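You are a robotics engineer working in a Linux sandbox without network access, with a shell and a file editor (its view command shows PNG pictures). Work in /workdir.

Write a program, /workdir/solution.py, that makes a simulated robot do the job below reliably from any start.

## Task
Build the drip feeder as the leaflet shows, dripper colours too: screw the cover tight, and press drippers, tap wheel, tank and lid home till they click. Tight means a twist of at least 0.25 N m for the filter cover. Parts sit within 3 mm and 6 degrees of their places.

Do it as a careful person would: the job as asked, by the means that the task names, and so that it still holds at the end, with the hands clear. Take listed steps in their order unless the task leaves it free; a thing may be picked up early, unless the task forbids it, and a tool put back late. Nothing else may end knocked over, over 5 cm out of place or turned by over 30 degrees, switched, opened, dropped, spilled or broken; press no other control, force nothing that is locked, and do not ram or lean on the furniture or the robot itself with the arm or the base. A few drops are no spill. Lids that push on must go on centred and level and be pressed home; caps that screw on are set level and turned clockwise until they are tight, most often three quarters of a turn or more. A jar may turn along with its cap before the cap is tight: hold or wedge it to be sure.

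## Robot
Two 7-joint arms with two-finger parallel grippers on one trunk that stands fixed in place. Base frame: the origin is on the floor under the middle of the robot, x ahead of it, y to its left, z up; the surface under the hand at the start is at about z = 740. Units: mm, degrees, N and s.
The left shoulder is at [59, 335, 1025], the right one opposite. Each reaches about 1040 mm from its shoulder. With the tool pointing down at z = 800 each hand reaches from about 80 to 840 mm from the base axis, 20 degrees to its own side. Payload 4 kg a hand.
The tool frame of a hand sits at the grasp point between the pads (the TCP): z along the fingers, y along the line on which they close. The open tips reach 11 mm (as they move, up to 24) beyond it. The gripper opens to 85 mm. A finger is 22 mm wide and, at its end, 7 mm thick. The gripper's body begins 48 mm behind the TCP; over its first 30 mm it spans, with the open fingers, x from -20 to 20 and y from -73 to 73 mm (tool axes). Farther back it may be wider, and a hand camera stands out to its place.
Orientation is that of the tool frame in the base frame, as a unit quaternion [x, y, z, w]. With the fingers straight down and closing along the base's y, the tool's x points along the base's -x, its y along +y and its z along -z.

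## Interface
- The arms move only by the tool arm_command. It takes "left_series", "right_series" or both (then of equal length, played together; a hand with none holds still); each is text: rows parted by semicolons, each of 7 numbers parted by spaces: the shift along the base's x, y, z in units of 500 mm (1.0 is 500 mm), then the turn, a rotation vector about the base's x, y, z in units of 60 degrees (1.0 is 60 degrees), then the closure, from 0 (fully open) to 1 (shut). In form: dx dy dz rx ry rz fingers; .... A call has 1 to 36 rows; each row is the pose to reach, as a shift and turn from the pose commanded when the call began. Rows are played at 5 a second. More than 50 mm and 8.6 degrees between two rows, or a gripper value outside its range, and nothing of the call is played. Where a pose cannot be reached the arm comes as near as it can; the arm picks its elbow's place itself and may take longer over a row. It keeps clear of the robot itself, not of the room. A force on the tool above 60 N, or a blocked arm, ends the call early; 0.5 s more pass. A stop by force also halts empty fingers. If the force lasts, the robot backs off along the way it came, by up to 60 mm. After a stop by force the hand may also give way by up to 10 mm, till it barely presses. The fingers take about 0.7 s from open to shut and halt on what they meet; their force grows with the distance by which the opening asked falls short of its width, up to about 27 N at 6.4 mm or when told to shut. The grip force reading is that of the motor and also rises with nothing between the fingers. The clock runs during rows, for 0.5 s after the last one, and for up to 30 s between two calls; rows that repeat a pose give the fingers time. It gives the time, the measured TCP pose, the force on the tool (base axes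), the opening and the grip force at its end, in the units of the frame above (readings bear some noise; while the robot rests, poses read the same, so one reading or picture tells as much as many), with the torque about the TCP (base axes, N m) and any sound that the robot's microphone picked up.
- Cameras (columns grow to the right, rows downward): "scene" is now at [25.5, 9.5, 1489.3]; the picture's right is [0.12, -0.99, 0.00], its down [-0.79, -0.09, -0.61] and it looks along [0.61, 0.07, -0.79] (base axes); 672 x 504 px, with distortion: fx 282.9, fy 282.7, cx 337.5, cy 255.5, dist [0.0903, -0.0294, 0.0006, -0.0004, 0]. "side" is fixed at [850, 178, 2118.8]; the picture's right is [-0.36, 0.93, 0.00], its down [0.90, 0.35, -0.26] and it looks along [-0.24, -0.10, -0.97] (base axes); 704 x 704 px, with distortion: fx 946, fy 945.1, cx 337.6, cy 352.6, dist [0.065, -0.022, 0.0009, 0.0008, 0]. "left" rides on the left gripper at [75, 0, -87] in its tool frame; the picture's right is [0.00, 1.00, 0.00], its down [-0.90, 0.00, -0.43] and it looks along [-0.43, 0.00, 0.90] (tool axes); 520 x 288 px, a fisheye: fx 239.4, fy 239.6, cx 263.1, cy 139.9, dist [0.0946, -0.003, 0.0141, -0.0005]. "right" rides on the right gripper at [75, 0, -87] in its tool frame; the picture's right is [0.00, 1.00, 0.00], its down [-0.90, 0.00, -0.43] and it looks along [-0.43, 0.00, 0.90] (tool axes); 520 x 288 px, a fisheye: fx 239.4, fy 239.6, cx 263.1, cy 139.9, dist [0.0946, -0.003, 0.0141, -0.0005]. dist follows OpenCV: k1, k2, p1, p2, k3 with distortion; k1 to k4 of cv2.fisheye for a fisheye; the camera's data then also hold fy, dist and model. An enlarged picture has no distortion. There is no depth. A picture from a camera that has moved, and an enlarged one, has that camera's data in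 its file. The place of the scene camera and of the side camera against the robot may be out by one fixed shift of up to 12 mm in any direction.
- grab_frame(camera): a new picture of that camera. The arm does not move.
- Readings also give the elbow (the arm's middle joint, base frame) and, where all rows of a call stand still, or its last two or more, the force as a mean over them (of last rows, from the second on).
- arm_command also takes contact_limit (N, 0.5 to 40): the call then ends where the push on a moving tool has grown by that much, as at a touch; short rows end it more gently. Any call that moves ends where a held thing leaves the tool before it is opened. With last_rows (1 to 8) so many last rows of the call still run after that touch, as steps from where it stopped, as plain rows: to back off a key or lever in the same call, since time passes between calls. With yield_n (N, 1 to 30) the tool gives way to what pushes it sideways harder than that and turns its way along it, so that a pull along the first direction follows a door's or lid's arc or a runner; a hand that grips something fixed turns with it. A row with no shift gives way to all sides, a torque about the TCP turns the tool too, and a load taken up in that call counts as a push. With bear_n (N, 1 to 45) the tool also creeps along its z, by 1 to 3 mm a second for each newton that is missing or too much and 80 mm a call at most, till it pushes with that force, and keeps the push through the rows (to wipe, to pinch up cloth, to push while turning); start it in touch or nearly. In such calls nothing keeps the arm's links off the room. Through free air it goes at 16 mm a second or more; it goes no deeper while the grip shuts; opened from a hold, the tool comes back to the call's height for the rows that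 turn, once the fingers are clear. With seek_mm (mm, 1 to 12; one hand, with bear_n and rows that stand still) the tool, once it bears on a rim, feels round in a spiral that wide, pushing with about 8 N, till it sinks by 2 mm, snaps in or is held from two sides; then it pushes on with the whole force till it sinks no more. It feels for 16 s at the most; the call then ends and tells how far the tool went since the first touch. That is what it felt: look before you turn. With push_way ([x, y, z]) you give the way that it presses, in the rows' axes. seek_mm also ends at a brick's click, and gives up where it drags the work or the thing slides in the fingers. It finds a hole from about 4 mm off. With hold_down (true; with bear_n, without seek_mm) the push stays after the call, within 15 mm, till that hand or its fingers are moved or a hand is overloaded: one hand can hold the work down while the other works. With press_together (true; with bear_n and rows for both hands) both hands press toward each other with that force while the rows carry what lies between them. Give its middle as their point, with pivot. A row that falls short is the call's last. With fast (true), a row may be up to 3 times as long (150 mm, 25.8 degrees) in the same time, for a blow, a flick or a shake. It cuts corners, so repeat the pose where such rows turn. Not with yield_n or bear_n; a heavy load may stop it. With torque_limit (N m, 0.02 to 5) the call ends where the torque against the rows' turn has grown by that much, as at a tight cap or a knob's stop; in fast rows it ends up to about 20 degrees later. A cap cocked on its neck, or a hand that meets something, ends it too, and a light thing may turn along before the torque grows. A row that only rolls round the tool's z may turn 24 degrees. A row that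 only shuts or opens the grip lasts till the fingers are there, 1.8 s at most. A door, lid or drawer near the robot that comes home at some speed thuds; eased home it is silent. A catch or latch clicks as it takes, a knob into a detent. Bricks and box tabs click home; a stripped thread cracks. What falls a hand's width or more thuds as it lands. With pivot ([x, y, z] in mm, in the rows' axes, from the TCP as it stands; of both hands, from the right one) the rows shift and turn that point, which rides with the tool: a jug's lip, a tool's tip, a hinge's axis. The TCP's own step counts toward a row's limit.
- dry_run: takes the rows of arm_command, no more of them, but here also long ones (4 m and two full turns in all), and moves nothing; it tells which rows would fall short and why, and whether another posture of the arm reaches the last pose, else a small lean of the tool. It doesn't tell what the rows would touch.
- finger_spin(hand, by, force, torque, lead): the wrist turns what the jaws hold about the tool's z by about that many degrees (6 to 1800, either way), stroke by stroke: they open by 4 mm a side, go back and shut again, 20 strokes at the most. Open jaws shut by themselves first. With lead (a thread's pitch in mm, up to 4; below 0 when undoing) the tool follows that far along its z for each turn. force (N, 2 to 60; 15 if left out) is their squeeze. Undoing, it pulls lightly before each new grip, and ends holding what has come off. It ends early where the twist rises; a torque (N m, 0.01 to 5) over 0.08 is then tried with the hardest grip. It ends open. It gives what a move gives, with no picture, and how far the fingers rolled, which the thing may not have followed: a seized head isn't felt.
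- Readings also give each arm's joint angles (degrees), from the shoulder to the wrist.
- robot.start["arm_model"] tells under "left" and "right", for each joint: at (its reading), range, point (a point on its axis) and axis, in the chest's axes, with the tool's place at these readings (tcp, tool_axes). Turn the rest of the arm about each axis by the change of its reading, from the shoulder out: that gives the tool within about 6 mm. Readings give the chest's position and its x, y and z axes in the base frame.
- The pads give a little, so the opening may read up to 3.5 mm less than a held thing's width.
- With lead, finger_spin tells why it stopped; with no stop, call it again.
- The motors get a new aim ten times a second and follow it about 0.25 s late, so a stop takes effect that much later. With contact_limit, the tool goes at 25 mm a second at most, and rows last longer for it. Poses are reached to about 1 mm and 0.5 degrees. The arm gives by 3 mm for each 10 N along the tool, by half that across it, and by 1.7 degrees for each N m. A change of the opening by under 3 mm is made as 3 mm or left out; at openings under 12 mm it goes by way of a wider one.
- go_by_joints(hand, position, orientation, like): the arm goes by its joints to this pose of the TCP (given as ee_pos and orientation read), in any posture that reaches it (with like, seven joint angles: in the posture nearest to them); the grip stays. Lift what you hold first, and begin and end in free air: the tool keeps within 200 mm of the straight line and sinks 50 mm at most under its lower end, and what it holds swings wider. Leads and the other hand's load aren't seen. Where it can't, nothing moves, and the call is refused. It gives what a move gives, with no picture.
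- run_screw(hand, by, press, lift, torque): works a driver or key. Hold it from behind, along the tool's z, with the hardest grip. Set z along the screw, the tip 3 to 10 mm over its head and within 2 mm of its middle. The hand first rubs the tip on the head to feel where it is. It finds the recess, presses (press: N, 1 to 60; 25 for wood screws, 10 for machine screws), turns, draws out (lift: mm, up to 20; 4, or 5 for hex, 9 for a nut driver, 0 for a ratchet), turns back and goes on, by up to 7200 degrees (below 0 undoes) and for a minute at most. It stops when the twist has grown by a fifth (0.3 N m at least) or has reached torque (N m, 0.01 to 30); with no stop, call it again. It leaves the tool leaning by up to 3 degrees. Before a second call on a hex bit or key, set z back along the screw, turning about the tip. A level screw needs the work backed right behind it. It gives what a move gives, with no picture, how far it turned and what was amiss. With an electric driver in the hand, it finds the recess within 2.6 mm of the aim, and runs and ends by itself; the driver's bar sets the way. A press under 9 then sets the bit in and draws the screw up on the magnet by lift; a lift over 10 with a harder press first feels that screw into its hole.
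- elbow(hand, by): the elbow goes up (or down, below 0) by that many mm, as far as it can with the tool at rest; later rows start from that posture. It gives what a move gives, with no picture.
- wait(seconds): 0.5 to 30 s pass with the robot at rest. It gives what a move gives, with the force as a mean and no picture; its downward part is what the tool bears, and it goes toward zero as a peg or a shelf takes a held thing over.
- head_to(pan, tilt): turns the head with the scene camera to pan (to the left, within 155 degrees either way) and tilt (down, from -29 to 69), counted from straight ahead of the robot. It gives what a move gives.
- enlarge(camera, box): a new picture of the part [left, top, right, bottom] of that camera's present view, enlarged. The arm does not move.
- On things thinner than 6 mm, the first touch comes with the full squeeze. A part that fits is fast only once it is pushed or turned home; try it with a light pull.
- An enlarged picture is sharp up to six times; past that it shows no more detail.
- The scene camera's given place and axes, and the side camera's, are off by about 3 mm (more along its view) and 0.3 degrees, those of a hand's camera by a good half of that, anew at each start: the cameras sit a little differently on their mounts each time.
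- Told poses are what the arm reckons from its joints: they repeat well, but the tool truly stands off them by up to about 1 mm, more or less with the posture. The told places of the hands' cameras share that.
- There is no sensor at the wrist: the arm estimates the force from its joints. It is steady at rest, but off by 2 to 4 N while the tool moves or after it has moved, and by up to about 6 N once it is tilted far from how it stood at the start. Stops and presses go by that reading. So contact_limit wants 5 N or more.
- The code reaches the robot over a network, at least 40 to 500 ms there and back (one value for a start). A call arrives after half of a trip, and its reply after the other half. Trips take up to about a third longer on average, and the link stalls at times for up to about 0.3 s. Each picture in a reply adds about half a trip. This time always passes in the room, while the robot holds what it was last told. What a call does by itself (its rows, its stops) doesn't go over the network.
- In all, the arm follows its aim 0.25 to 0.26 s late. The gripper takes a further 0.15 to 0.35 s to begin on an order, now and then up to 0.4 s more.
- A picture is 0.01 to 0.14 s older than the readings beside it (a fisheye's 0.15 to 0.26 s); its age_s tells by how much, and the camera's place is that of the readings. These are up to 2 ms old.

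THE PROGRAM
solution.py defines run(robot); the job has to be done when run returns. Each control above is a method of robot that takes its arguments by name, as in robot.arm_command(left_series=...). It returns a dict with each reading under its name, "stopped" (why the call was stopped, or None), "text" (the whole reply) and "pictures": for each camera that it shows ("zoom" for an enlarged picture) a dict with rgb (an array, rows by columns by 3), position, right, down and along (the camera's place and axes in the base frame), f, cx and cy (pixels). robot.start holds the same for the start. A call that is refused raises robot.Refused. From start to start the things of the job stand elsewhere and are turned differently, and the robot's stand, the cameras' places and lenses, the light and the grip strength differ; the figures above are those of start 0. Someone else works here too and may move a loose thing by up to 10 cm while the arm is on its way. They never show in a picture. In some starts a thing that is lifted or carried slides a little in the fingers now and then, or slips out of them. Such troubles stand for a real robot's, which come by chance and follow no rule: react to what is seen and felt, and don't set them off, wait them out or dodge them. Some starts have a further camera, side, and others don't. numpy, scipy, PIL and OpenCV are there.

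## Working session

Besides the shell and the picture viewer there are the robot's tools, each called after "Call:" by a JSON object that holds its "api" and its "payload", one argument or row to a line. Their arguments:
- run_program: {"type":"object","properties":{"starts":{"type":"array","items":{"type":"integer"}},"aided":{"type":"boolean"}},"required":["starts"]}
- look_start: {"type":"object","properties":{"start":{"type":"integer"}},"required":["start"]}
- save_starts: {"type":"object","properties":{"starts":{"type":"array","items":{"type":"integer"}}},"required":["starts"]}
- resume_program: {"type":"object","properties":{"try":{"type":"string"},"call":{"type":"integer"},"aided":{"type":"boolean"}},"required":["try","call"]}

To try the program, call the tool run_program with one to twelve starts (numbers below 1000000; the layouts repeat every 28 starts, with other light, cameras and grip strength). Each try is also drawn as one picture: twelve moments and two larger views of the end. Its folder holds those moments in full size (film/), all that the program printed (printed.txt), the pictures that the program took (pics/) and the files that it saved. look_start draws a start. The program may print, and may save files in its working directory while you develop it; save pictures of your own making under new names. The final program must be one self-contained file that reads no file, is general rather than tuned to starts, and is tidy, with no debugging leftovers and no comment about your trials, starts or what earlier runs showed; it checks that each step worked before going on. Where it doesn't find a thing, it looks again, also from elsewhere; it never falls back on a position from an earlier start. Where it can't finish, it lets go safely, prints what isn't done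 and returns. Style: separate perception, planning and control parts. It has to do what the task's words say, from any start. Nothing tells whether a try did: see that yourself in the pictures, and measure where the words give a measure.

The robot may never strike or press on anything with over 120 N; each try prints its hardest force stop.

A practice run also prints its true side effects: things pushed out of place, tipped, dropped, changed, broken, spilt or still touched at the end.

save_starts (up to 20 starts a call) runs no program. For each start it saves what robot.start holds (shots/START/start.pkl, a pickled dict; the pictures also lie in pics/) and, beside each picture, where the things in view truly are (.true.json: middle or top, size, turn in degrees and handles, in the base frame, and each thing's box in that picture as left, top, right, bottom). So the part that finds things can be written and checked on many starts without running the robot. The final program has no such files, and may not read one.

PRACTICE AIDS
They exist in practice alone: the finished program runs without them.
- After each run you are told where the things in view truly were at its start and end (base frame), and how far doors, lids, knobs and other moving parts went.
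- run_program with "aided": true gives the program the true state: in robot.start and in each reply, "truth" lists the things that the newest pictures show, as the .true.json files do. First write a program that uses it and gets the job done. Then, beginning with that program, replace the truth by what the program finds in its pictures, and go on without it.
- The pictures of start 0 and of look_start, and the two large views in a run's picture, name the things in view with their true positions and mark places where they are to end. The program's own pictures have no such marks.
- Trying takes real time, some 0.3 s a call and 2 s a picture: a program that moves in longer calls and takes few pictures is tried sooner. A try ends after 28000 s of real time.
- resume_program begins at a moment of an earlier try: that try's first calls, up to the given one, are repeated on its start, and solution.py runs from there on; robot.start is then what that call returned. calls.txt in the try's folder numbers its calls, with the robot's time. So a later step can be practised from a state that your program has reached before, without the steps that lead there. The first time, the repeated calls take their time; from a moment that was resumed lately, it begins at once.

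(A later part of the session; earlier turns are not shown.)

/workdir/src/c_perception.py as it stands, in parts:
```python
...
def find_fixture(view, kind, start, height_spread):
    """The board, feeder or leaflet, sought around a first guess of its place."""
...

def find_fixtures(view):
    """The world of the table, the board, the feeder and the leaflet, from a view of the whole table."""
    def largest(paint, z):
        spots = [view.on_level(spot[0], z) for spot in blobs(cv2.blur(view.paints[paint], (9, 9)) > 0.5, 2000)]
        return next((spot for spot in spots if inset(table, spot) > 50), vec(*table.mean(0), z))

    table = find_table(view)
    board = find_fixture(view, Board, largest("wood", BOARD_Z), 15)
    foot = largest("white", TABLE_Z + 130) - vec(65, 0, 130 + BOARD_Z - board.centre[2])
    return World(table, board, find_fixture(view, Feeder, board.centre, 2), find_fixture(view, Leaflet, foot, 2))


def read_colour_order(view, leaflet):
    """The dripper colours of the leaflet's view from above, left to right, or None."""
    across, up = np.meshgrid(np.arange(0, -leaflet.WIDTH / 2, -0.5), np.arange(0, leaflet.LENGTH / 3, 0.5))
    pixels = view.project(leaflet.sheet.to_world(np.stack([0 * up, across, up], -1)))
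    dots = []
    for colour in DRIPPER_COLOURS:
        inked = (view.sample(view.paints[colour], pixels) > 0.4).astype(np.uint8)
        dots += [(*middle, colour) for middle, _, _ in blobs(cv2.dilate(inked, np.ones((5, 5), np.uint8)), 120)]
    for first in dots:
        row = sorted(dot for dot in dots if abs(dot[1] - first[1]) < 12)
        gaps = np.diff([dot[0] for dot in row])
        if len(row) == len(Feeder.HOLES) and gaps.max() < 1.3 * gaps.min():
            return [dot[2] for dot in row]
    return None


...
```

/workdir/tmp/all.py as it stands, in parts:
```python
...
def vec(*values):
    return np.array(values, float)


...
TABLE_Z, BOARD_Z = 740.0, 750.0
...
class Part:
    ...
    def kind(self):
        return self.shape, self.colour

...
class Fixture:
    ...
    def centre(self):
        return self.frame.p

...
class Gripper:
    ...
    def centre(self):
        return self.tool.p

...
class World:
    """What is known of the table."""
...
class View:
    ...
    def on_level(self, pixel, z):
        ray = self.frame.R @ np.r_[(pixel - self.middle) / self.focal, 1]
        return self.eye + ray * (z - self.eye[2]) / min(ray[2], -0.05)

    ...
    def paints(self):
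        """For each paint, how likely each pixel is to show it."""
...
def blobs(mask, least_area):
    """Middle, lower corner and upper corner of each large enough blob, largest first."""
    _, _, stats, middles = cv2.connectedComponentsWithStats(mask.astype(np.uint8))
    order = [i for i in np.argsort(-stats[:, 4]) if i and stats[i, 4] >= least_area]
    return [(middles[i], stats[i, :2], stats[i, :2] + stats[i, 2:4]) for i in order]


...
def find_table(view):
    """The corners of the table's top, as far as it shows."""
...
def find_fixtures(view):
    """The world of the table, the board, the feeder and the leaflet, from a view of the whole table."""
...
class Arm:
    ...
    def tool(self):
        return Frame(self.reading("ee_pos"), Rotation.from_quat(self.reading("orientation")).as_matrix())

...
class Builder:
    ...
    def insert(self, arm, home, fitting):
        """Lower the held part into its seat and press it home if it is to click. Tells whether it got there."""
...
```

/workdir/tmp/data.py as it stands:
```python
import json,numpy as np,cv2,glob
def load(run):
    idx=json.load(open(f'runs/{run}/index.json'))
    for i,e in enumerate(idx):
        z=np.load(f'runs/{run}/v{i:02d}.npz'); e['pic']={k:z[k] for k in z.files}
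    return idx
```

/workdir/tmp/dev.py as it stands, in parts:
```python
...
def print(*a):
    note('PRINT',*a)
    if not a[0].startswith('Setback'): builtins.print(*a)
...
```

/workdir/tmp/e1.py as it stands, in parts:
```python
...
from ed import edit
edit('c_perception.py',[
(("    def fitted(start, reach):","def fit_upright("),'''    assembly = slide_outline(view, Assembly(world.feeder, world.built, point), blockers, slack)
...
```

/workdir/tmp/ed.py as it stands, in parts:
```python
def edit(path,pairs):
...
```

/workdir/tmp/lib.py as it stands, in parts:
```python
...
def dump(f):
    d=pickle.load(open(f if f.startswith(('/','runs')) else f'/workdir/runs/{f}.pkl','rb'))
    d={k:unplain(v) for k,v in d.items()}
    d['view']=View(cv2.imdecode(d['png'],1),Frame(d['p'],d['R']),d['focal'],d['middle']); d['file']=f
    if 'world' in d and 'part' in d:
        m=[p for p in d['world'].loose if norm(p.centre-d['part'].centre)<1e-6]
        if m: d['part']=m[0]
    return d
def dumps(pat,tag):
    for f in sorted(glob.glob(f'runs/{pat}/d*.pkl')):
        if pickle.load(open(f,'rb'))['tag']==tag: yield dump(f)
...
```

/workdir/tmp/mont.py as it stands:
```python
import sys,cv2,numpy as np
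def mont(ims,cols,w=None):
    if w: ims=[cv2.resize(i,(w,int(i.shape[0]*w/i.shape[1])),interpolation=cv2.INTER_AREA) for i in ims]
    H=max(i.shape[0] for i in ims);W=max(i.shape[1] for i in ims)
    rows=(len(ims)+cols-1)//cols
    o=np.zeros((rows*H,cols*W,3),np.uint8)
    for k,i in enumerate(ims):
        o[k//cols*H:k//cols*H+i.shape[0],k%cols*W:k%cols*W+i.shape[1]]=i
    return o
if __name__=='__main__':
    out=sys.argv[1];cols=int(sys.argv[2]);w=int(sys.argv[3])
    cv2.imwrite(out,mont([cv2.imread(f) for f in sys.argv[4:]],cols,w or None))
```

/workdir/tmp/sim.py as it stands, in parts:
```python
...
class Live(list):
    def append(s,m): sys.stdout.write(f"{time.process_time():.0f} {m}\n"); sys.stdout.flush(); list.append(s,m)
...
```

View /workdir/runs/016_start5/d000.jpg

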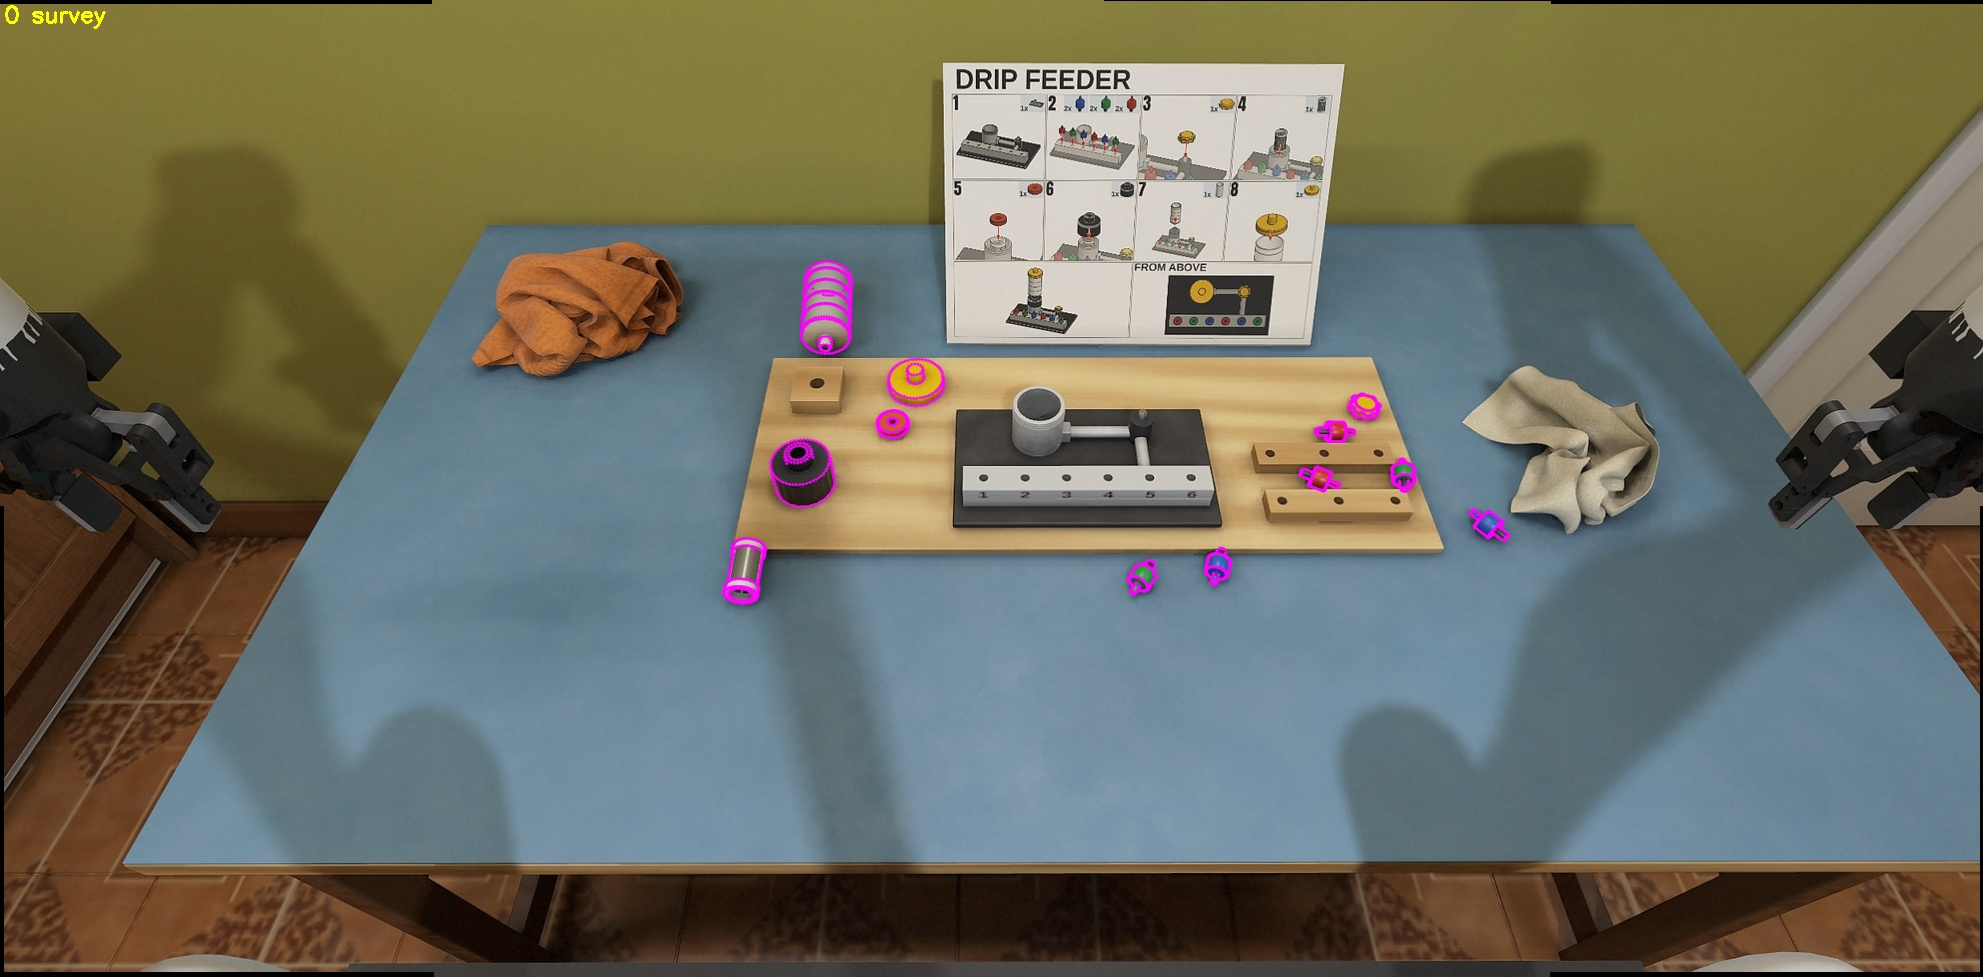

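```bash
cd /workdir && export OMP_NUM_THREADS=1 OPENBLAS_NUM_THREADS=1 && cat > tmp/t30.py <<'E'
from lib import *
import lib
d=dump('016_start5/d000'); v=d['view']
table=find_table(v)
bl=blobs(cv2.blur(v.paints['wood'], (9, 9)) > 0.5, 2000)
for b in bl: print(v.on_level(b[0],BOARD_Z), b[1],b[2])
cv2.imwrite('tmp/m.jpg',(v.paints['wood']*255).astype(np.uint8))
w=find_fixtures(v); print(w.board.centre,w.board.score)
E
python3 tmp/t30.py; ls runs/*/d000.pkl | wc -l; ls shots/0/pics
```

```text
[740.26 189.8  750.  ] [0 0] [1983  972]
[ 639.25 -304.66  750.  ] [1035  359] [1435  541]
[619.99 131.64 750.  ] [737 359] [1086  551]
[ 472.1  -881.17  750.  ] [1862  526] [1979  686]
[639.64  52.88 748.07] 0.48415699847724414
9
000_left.json
000_left.png
000_left.true.json
000_right.json
000_right.png
000_right.true.json
000_scene.json
000_scene.png
000_scene.true.json
000_side.json
000_side.png
000_side.true.json
```

View /workdir/tmp/m.jpg

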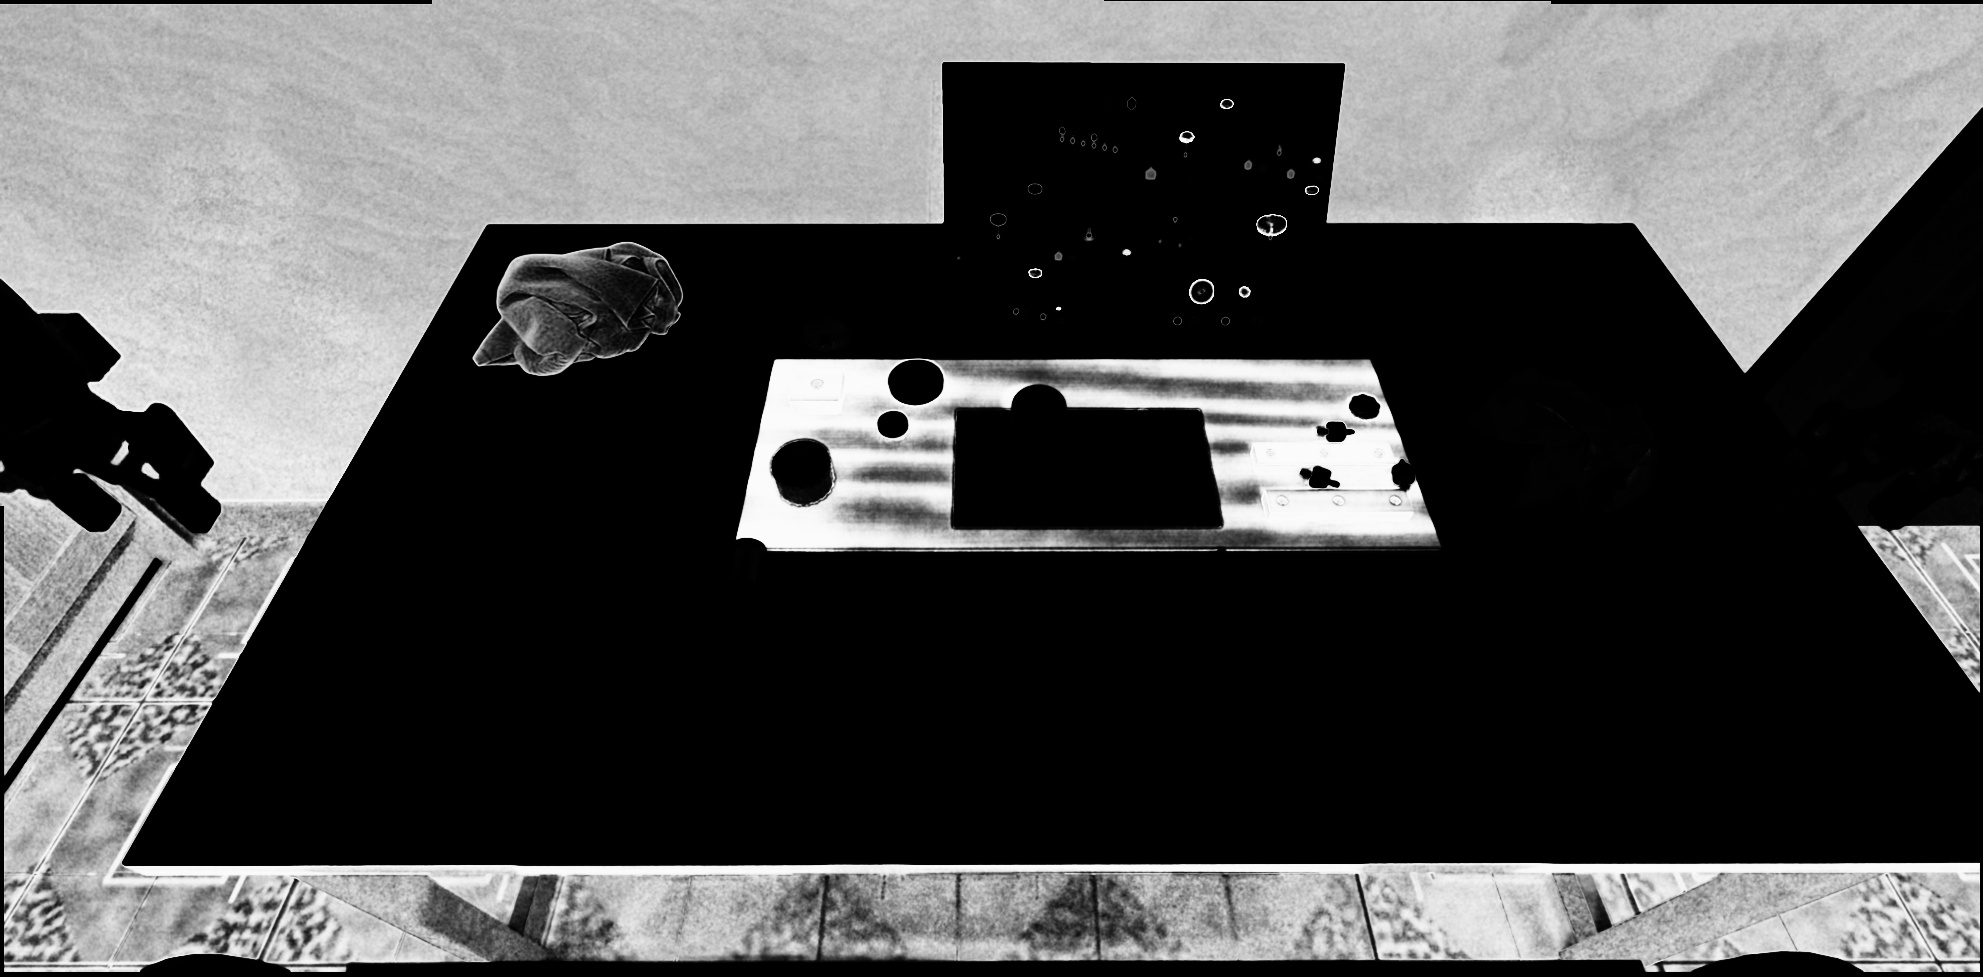

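Call:
{"api": "save_starts", "payload": {
  "starts": [1000,1001,1002,1003,1004,1005,1006,1007,1008,1009,1010,1011,1012,1013,1014,1015,1016,1017,1018,1019]
}}

```text
shots/1000: start.pkl, pics/000_scene.true.json, pics/000_right.true.json, pics/000_left.true.json, pics/000_side.true.json
shots/1001: start.pkl, pics/000_scene.true.json, pics/000_right.true.json, pics/000_left.true.json, pics/000_side.true.json
shots/1002: start.pkl, pics/000_scene.true.json, pics/000_right.true.json, pics/000_left.true.json, pics/000_side.true.json
shots/1003: start.pkl, pics/000_scene.true.json, pics/000_right.true.json, pics/000_left.true.json, pics/000_side.true.json
shots/1004: start.pkl, pics/000_scene.true.json, pics/000_right.true.json, pics/000_left.true.json, pics/000_side.true.json
shots/1005: start.pkl, pics/000_scene.true.json, pics/000_right.true.json, pics/000_left.true.json, pics/000_side.true.json
shots/1006: start.pkl, pics/000_scene.true.json, pics/000_right.true.json, pics/000_left.true.json, pics/000_side.true.json
shots/1007: start.pkl, pics/000_scene.true.json, pics/000_right.true.json, pics/000_left.true.json, pics/000_side.true.json
shots/1008: start.pkl, pics/000_scene.true.json, pics/000_right.true.json, pics/000_left.true.json, pics/000_side.true.json
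shots/1009: start.pkl, pics/000_scene.true.json, pics/000_right.true.json, pics/000_left.true.json, pics/000_side.true.json
shots/1010: start.pkl, pics/000_scene.true.json, pics/000_right.true.json, pics/000_left.true.json, pics/000_side.true.json
shots/1011: start.pkl, pics/000_scene.true.json, pics/000_right.true.json, pics/000_left.true.json, pics/000_side.true.json
shots/1012: start.pkl, pics/000_scene.true.json, pics/000_right.true.json, pics/000_left.true.json, pics/000_side.true.json
shots/1013: start.pkl, pics/000_scene.true.json, pics/000_right.true.json, pics/000_left.true.json, pics/000_side.true.json
shots/1014: start.pkl, pics/000_scene.true.json, pics/000_right.true.json, pics/000_left.true.json, pics/000_side.true.json
shots/1015: start.pkl, pics/000_scene.true.json, pics/000_right.true.json, pics/000_left.true.json, pics/000_side.true.json
shots/1016: start.pkl, pics/000_scene.true.json, pics/000_right.true.json, pics/000_left.true.json, pics/000_side.true.json
shots/1017: start.pkl, pics/000_scene.true.json, pics/000_right.true.json, pics/000_left.true.json, pics/000_side.true.json
shots/1018: start.pkl, pics/000_scene.true.json, pics/000_right.true.json, pics/000_left.true.json, pics/000_side.true.json
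shots/1019: start.pkl, pics/000_scene.true.json, pics/000_right.true.json, pics/000_left.true.json, pics/000_side.true.json
```

```bash
cd /workdir && python3 tmp/mont.py tmp/m.jpg 5 390 shots/10??/pics/000_scene.png; python3 - <<'E'
import json
for s in range(28):
    T={t['name']:t for t in json.load(open(f'/workdir/shots/{s}/pics/000_scene.true.json'))['things']}
    if s==0: print(list(T))
    print(s,[(k[:8],t.get('centre') or t.get('top'),t.get('yaw',t.get('turn'))) for k,t in T.items() if any(w in k for w in('leaf','board','base','stand'))])
E
```

```text
['filter screen', 'orange seal', 'filter cover', 'feed tank', 'tank lid', 'tap wheel', 'red dripper', 'green dripper', 'blue dripper', 'feeder base', 'plywood board', 'straining cloth', 'drip feeder leaflet']
0 [('feeder b', [557.0, 60.0, 780.0], -90.0), ('plywood ', [590.0, 60.0, 755.0], -90.0), ('drip fee', [861.0, 35.0, 873.0], -92.0)]
1 [('feeder b', [557.0, 10.0, 780.0], -90.0), ('plywood ', [590.0, 10.0, 755.0], -90.0)]
2 [('feeder b', [557.0, -40.0, 780.0], -90.0), ('plywood ', [590.0, -40.0, 755.0], -90.0), ('drip fee', [860.0, -40.0, 873.0], -90.0)]
3 [('feeder b', [557.0, -40.0, 780.0], -90.0), ('plywood ', [590.0, -40.0, 755.0], -90.0)]
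4 [('feeder b', [557.0, 10.0, 780.0], -90.0), ('plywood ', [590.0, 10.0, 755.0], -90.0), ('drip fee', [860.0, 10.0, 873.0], -90.0)]
5 [('feeder b', [607.0, -90.0, 780.0], -90.0), ('plywood ', [640.0, -90.0, 755.0], -90.0)]
6 [('feeder b', [557.0, 10.0, 780.0], -90.0), ('plywood ', [590.0, 10.0, 755.0], -90.0)]
7 [('feeder b', [607.0, -90.0, 780.0], -90.0), ('plywood ', [640.0, -90.0, 755.0], -90.0)]
8 [('feeder b', [557.0, 10.0, 780.0], -90.0), ('plywood ', [590.0, 10.0, 755.0], -90.0), ('drip fee', [863.0, -17.0, 873.0], -89.0)]
9 [('feeder b', [557.0, 10.0, 780.0], -90.0), ('plywood ', [590.0, 10.0, 755.0], -90.0), ('drip fee', [860.0, 10.0, 873.0], -90.0)]
10 [('feeder b', [557.0, -90.0, 780.0], -90.0), ('plywood ', [590.0, -90.0, 755.0], -90.0)]
11 [('feeder b', [557.0, 10.0, 780.0], -90.0), ('plywood ', [590.0, 10.0, 755.0], -90.0)]
12 [('feeder b', [657.0, 60.0, 780.0], -90.0), ('plywood ', [690.0, 60.0, 755.0], -90.0)]
13 [('feeder b', [557.0, 10.0, 780.0], -90.0), ('plywood ', [590.0, 10.0, 755.0], -90.0), ('drip fee', [863.0, 3.0, 873.0], -90.0)]
14 [('feeder b', [607.0, 10.0, 780.0], -90.0), ('plywood ', [640.0, 10.0, 755.0], -90.0)]
15 [('feeder b', [557.0, -90.0, 780.0], -90.0), ('plywood ', [590.0, -90.0, 755.0], -90.0)]
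16 [('feeder b', [557.0, 110.0, 780.0], -90.0), ('plywood ', [590.0, 110.0, 755.0], -90.0), ('drip fee', [860.0, 110.0, 873.0], -90.0)]
17 [('feeder b', [557.0, 60.0, 780.0], -90.0), ('plywood ', [590.0, 60.0, 755.0], -90.0), ('drip fee', [859.0, 21.0, 873.0], -89.0)]
18 [('feeder b', [557.0, 10.0, 780.0], -90.0), ('plywood ', [590.0, 10.0, 755.0], -90.0)]
19 [('feeder b', [607.0, 60.0, 780.0], -90.0), ('plywood ', [640.0, 60.0, 755.0], -90.0)]
20 [('feeder b', [557.0, 10.0, 780.0], -90.0), ('plywood ', [590.0, 10.0, 755.0], -90.0)]
21 [('feeder b', [607.0, 10.0, 780.0], -90.0), ('plywood ', [640.0, 10.0, 755.0], -90.0)]
22 [('feeder b', [557.0, 10.0, 780.0], -90.0), ('plywood ', [590.0, 10.0, 755.0], -90.0)]
23 [('feeder b', [607.0, 60.0, 780.0], -90.0), ('plywood ', [640.0, 60.0, 755.0], -90.0), ('drip fee', [906.0, 55.0, 873.0], -90.0)]
24 [('feeder b', [657.0, -40.0, 780.0], -90.0), ('plywood ', [690.0, -40.0, 755.0], -90.0)]
25 [('feeder b', [557.0, -40.0, 780.0], -90.0), ('plywood ', [590.0, -40.0, 755.0], -90.0), ('drip fee', [860.0, -40.0, 873.0], -90.0)]
26 [('feeder b', [557.0, -40.0, 780.0], -90.0), ('plywood ', [590.0, -40.0, 755.0], -90.0)]
27 [('feeder b', [557.0, 10.0, 780.0], -90.0), ('plywood ', [590.0, 10.0, 755.0], -90.0), ('drip fee', [848.0, 42.0, 873.0], -90.0)]
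```

View /workdir/tmp/m.jpg

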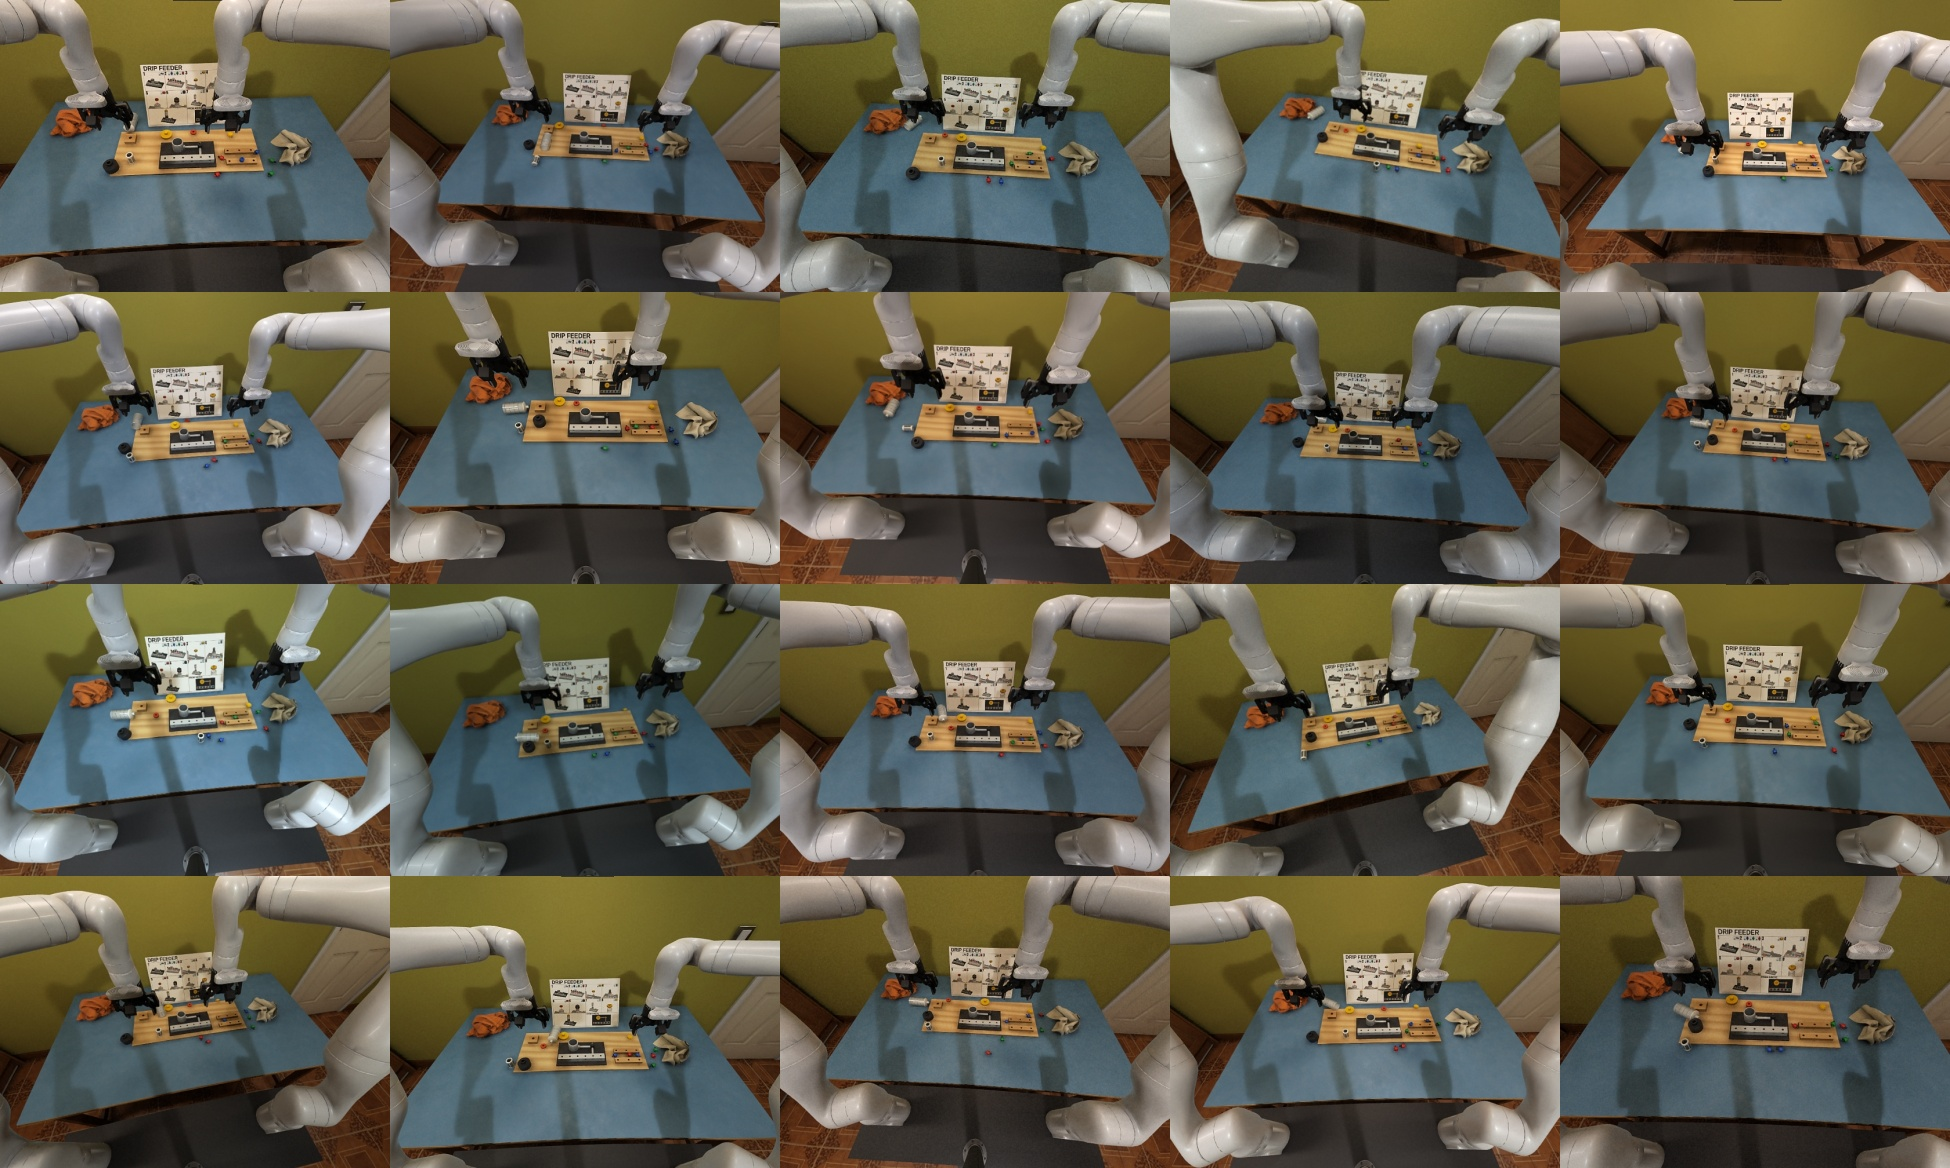

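```bash
cd /workdir && export OMP_NUM_THREADS=1 OPENBLAS_NUM_THREADS=1 && cat > tmp/t31.py <<'E'
from lib import *
R={}
for f in sorted(glob.glob('shots/*/start.pkl')):
    s=pickle.load(open(f,'rb'))
    for c in('scene','left','right'):
        rgb=np.asarray(s['pictures'][c]['rgb']).astype(np.float32)
        l=np.log(cv2.GaussianBlur(rgb,(0,0),1)+10); a=l[...,0]-l[...,1]; b=l[...,2]-l[...,1]
        m=(a<-0.08)&(b>-0.06)&(a>-0.45)&(l.max(2)>4.2)
        R.setdefault(c,[]).append((np.median(a[m]),np.median(b[m]),np.median(l.max(2)[m]),m.mean()))
for c,r in R.items():
    r=np.array(r); print(c,'mean',r.mean(0),'sd',r.std(0),'min',r.min(0),'max',r.max(0))
E
python3 tmp/t31.py; grep -h "^fixtures" runs/01[1-6]*/log.txt | cut -c1-40
```

```text
scene mean [-0.23  0.09  4.78  0.24] sd [0.03 0.03 0.1  0.05] min [-0.33  0.02  4.6   0.17] max [-0.16  0.16  5.05  0.33]
left mean [-0.21  0.09  4.99  0.47] sd [0.04 0.03 0.1  0.06] min [-0.31  0.01  4.66  0.33] max [-0.12  0.17  5.2   0.56]
right mean [-0.2   0.09  4.96  0.44] sd [0.04 0.04 0.08 0.06] min [-0.34  0.01  4.75  0.27] max [-0.11  0.18  5.21  0.55]
fixtures 0.84 0.82 0.68
fixtures 0.77 0.82 0.76
fixtures 0.82 0.77 0.71
fixtures 0.82 0.8 0.72 [[232.0, -768.0],
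fixtures 0.77 0.82 0.74 [[232.0, 760.0],
fixtures 0.83 0.79 0.78 [[280.0, 728.0],
fixtures 0.49 0.8 0.75 [[240.0, -852.0],
```

```bash
cd /workdir && export OMP_NUM_THREADS=1 OPENBLAS_NUM_THREADS=1 && cat > tmp/t31.py <<'E'
from lib import *
R={}
def tones(rgb):
    l=np.log(cv2.GaussianBlur(rgb.astype(np.float32),(0,0),1)+10); return l[...,0]-l[...,1],l[...,2]-l[...,1],l.max(2)
def tab(rgb):
    a,b,l=tones(rgb); m=(a<-0.06)&(b-a>0.18)&(a>-0.45)&(l>4.2); return np.median(a[m]),np.median(b[m]),np.median(l[m]),m.mean()
for f in sorted(glob.glob('shots/*/start.pkl')):
    s=pickle.load(open(f,'rb'))
    for c in('left','right'):
        rgb=np.asarray(s['pictures'][c]['rgb']); a,b,l=tones(rgb)
        m=(a>0.1)&(a<0.45)&(b<-0.35)&(b>-0.8)&(l>5.0)
        if m.mean()>0.02: R.setdefault(c,[]).append((*tab(rgb)[:3],np.median(a[m]),np.median(b[m]),np.median(l[m])))
r=np.vstack([np.array(x) for x in R.values()]); print(r.mean(0),r.std(0),(r[:,3:]-r[:,:3]).std(0))
for s in (5,14,21,24):
    st=pickle.load(open(f'shots/{s}/start.pkl','rb'))
    print(s,[(c,np.round(tab(np.asarray(st['pictures'][c]['rgb'])),2).tolist()) for c in('scene','left','right')])
    for d in dumps(f'016_start{s}','again'):
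        t=tab(d['view'].rgb)
        if t[3]>0.2: print('  ',d['file'][-8:], 'L' if d['gripper'].tool.p[1]>0 else 'R',np.round(t,2))
E
python3 tmp/t31.py 2>/dev/null | head -50
```

```text
[-0.21  0.1   4.98  0.2  -0.46  5.34] [0.04 0.05 0.09 0.03 0.03 0.09] [0.03 0.04 0.08]
5 [('scene', [-0.26, 0.13, 4.85, 0.23]), ('left', [-0.22, 0.11, 5.02, 0.48]), ('right', [-0.26, 0.13, 4.94, 0.44])]
   d001.pkl R [-0.27  0.14  4.98  0.69]
   d008.pkl R [-0.27  0.14  4.82  0.84]
   d015.pkl R [-0.24  0.12  4.9   0.63]
   d022.pkl R [-0.22  0.06  4.39  0.3 ]
   d026.pkl R [-0.22  0.05  4.29  0.25]
   d028.pkl R [-0.23  0.06  4.3   0.29]
   d029.pkl R [-0.27  0.13  4.49  0.29]
   d031.pkl R [-0.25  0.13  4.8   0.23]
   d033.pkl R [-0.24  0.12  4.66  0.22]
   d036.pkl R [-0.22  0.05  4.28  0.24]
   d038.pkl R [-0.23  0.06  4.32  0.24]
   d041.pkl R [-0.27  0.13  4.68  0.31]
   d043.pkl R [-0.28  0.15  4.74  0.3 ]
   d047.pkl R [-0.26  0.13  4.67  0.25]
   d050.pkl R [-0.24  0.08  4.54  0.28]
   d053.pkl R [-0.22  0.07  4.37  0.22]
   d055.pkl R [-0.24  0.08  4.37  0.21]
   d057.pkl R [-0.25  0.13  4.85  0.23]
   d059.pkl R [-0.25  0.13  4.82  0.25]
   d061.pkl R [-0.24  0.09  4.44  0.24]
14 [('scene', [-0.28, 0.15, 4.96, 0.22]), ('left', [-0.25, 0.17, 5.1, 0.56]), ('right', [-0.25, 0.18, 4.93, 0.44])]
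   d001.pkl R [-0.26  0.2   4.84  0.73]
   d008.pkl R [-0.24  0.19  5.03  0.77]
   d010.pkl R [-0.24  0.19  5.06  0.85]
   d017.pkl R [-0.23  0.19  4.93  0.66]
   d024.pkl R [-0.23  0.18  5.02  0.42]
   d034.pkl R [-0.28  0.2   4.96  0.91]
   d035.pkl R [-0.26  0.19  4.96  0.89]
   d043.pkl R [-0.24  0.17  4.85  0.88]
   d044.pkl R [-0.25  0.17  4.64  0.78]
   d072.pkl L [-0.19  0.14  4.54  0.5 ]
   d073.pkl L [-0.23  0.16  4.68  0.3 ]
   d074.pkl R [-0.27  0.19  4.94  0.62]
   d075.pkl R [-0.26  0.19  4.96  0.84]
   d089.pkl R [-0.27  0.2   4.83  0.82]
   d091.pkl R [-0.24  0.16  4.74  0.69]
   d092.pkl R [-0.26  0.19  4.89  0.79]
   d105.pkl L [-0.26  0.19  4.94  0.64]
   d122.pkl L [-0.23  0.11  4.58  0.38]
   d127.pkl L [-0.26  0.17  4.85  0.57]
   d129.pkl L [-0.26  0.15  4.7   0.46]
21 [('scene', [-0.22, 0.11, 4.73, 0.23]), ('left', [-0.18, 0.09, 4.84, 0.52]), ('right', [-0.21, 0.1, 4.9, 0.51])]
   d001.pkl R [-0.19  0.09  4.7   0.71]
   d008.pkl R [-0.21  0.11  4.75  0.56]
   d015.pkl R [-0.19  0.09  4.75  0.58]
   d023.pkl R [-0.23  0.11  4.85  0.92]
   d024.pkl R [-0.22  0.11  4.89  0.86]
   d031.pkl R [-0.21  0.12  4.69  0.37]
```

```bash
cd /workdir && export OMP_NUM_THREADS=1 OPENBLAS_NUM_THREADS=1 && cat > tmp/e.py <<'E'
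import sys; sys.path.insert(0,'/workdir/tmp')
from ed import edit
edit('c_perception.py',[(('def find_fixtures(view):','def read_colour_order'),'''def find_fixtures(view):
    """The world of the table, the board, the feeder and the leaflet, from a view of the whole table."""
    def best(kind, xs, z, height_spread):
        starts = [vec(*table.mean(0) + (x, y), z) for x in xs for y in (0, -300, 300)]
        return max((find_fixture(view, kind, start, height_spread) for start in starts), key=lambda found: found.score)

    table = find_table(view)
    board = best(Board, [0], BOARD_Z, 15)
    leaflet = best(Leaflet, [200, -100], board.centre[2] + TABLE_Z - BOARD_Z, 2)
    return World(table, board, find_fixture(view, Feeder, board.centre, 2), leaflet)


''')])
E
cat tmp/ed.py; python3 tmp/e.py; grep -n "def read_colour_order" -B3 -A2 src/c_perception.py; cat > tmp/t30.py <<'E'
from lib import *
import lib
ff=lib.find_fixture
def f2(view,kind,start,h):
    r=ff(view,kind,start,h); print('   ',kind.__name__[0],r.centre.round().tolist(),round(r.score,2),end=''); return r
lib.find_fixture=f2
for f in sorted(glob.glob('runs/*/d000.pkl')):
    d=dump(f); v=d['view']; t=time.time()
    w=find_fixtures(v); print('\n',f,w.board.centre,w.leaflet.centre,d['world'].leaflet.centre,round(time.time()-t,1))
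E
python3 tmp/t30.py
```

```text
def edit(path,pairs):
    path=path if '/' in path else '/workdir/src/'+path
    s=open(path).read()
    for a,b in pairs:
        if isinstance(a,tuple):
            i=s.index(a[0]); j=s.index(a[1],i) if a[1] else len(s); s=s[:i]+b+s[j:]
        else:
            assert s.count(a)==1,(s.count(a),a); s=s.replace(a,b)
    open(path,'w').write(s)
328-    return World(table, board, find_fixture(view, Feeder, board.centre, 2), leaflet)
329-
330-
331:def read_colour_order(view, leaflet):
332-    """The dripper colours of the leaflet's view from above, left to right, or None."""
333-    across, up = np.meshgrid(np.arange(0, -leaflet.WIDTH / 2, -0.5), np.arange(0, leaflet.LENGTH / 3, 0.5))
    B [640.0, 9.0, 750.0] 0.84    B [640.0, -101.0, 750.0] 0.45    B [641.0, 210.0, 749.0] 0.37    L [835.0, -4.0, 742.0] 0.72    L [836.0, -45.0, 742.0] 0.55    L [837.0, 103.0, 742.0] 0.6    L [835.0, -4.0, 742.0] 0.73    L [825.0, -86.0, 740.0] 0.35    L [837.0, 106.0, 742.0] 0.59    F [608.0, 9.0, 751.0] 0.77
 runs/011_start14/d000.pkl [640.12   9.1  750.23] [835.16  -3.85 742.28] [835.36  -3.65 742.17] 2.7
    B [588.0, 12.0, 750.0] 0.75    B [590.0, -150.0, 748.0] 0.45    B [590.0, 151.0, 749.0] 0.4    L [778.0, 12.0, 742.0] 0.76    L [777.0, -96.0, 742.0] 0.58    L [778.0, 86.0, 742.0] 0.51    L [778.0, 11.0, 742.0] 0.75    L [778.0, -99.0, 742.0] 0.54    L [768.0, 115.0, 740.0] 0.39    F [557.0, 12.0, 750.0] 0.82
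 runs/011_start4/d000.pkl [588.33  12.1  750.27] [777.63  11.55 742.13] [777.59  11.54 742.16] 2.6
    B [588.0, 61.0, 750.0] 0.84    B [590.0, -54.0, 749.0] 0.49    B [589.0, 182.0, 749.0] 0.47    L [779.0, 38.0, 742.0] 0.77    L [778.0, -1.0, 742.0] 0.58    L [782.0, 146.0, 742.0] 0.59    L [779.0, 38.0, 742.0] 0.77    L [778.0, -3.0, 742.0] 0.58    L [782.0, 148.0, 742.0] 0.58    F [556.0, 60.0, 751.0] 0.82
 runs/014_start0/d000.pkl [588.16  60.6  750.37] [779.02  37.69 741.95] [777.61  38.32 742.7 ] 2.4
    B [638.0, 10.0, 749.0] 0.77    B [640.0, -57.0, 746.0] 0.58    B [640.0, 78.0, 746.0] 0.59    L [826.0, -6.0, 740.0] 0.76    L [825.0, -54.0, 740.0] 0.57    L [827.0, 101.0, 740.0] 0.55    L [816.0, -6.0, 738.0] 0.58    L [825.0, -81.0, 740.0] 0.54    L [827.0, 142.0, 740.0] 0.43    F [606.0, 10.0, 749.0] 0.81
 runs/014_start21/d000.pkl [637.82   9.91 749.08] [825.57  -5.86 740.09] [825.54  -5.86 740.09] 2.5
    B [689.0, -40.0, 750.0] 0.82    B [689.0, -106.0, 749.0] 0.54    B [691.0, 29.0, 748.0] 0.59    L [880.0, -13.0, 741.0] 0.7    L [885.0, -120.0, 740.0] 0.64    L [880.0, 27.0, 741.0] 0.6    L [870.0, -13.0, 739.0] 0.61    L [885.0, -123.0, 740.0] 0.62    L [868.0, 35.0, 739.0] 0.45    F [657.0, -41.0, 750.0] 0.78
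 runs/014_start24/d000.pkl [688.92 -40.3  749.96] [880.4  -12.54 741.04] [880.52 -12.58 740.98] 2.5
    B [640.0, 10.0, 751.0] 0.82    B [641.0, -90.0, 749.0] 0.46    B [640.0, 212.0, 750.0] 0.38    L [835.0, -2.0, 743.0] 0.71    L [837.0, -61.0, 742.0] 0.48    L [838.0, 107.0, 742.0] 0.57    L [825.0, -2.0, 741.0] 0.65    L [825.0, -83.0, 741.0] 0.36    L [827.0, 105.0, 741.0] 0.5    F [608.0, 11.0, 750.0] 0.8
 runs/016_start14/d000.pkl [639.55  10.37 750.93] [835.48  -2.43 742.83] [835.52  -2.41 742.81] 2.4
    B [638.0, 10.0, 749.0] 0.77    B [641.0, -89.0, 745.0] 0.53    B [640.0, 149.0, 746.0] 0.49    L [825.0, -6.0, 740.0] 0.75    L [826.0, -113.0, 739.0] 0.51    L [828.0, 101.0, 739.0] 0.52    L [815.0, -6.0, 739.0] 0.6    L [815.0, -74.0, 738.0] 0.37    L [816.0, 102.0, 739.0] 0.46    F [606.0, 10.0, 749.0] 0.82
 runs/016_start21/d000.pkl [637.58   9.77 748.95] [825.48  -6.01 740.11] [825.53  -6.04 740.07] 2.4
    B [689.0, -40.0, 750.0] 0.83    B [689.0, -125.0, 749.0] 0.5    B [691.0, 32.0, 748.0] 0.6    L [880.0, -12.0, 742.0] 0.73    L [885.0, -123.0, 741.0] 0.54    L [880.0, 27.0, 741.0] 0.53    L [869.0, -13.0, 740.0] 0.65    L [884.0, -162.0, 741.0] 0.43    L [880.0, 34.0, 741.0] 0.56    F [657.0, -40.0, 750.0] 0.79
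 runs/016_start24/d000.pkl [688.54 -40.04 750.31] [880.18 -11.9  741.5 ] [877.32 -11.   742.73] 2.3
    B [637.0, -90.0, 752.0] 0.82    B [641.0, -159.0, 747.0] 0.58    B [639.0, 116.0, 749.0] 0.44    L [810.0, -155.0, 743.0] 0.78    L [794.0, -168.0, 741.0] 0.4    L [795.0, 6.0, 742.0] 0.28    L [810.0, -155.0, 743.0] 0.79    L [798.0, -199.0, 742.0] 0.4    L [812.0, 4.0, 742.0] 0.45    F [605.0, -90.0, 751.0] 0.79
 runs/016_start5/d000.pkl [636.85 -89.91 751.66] [ 810.21 -155.28  742.52] [ 811.86 -155.17  741.54] 2.6
```

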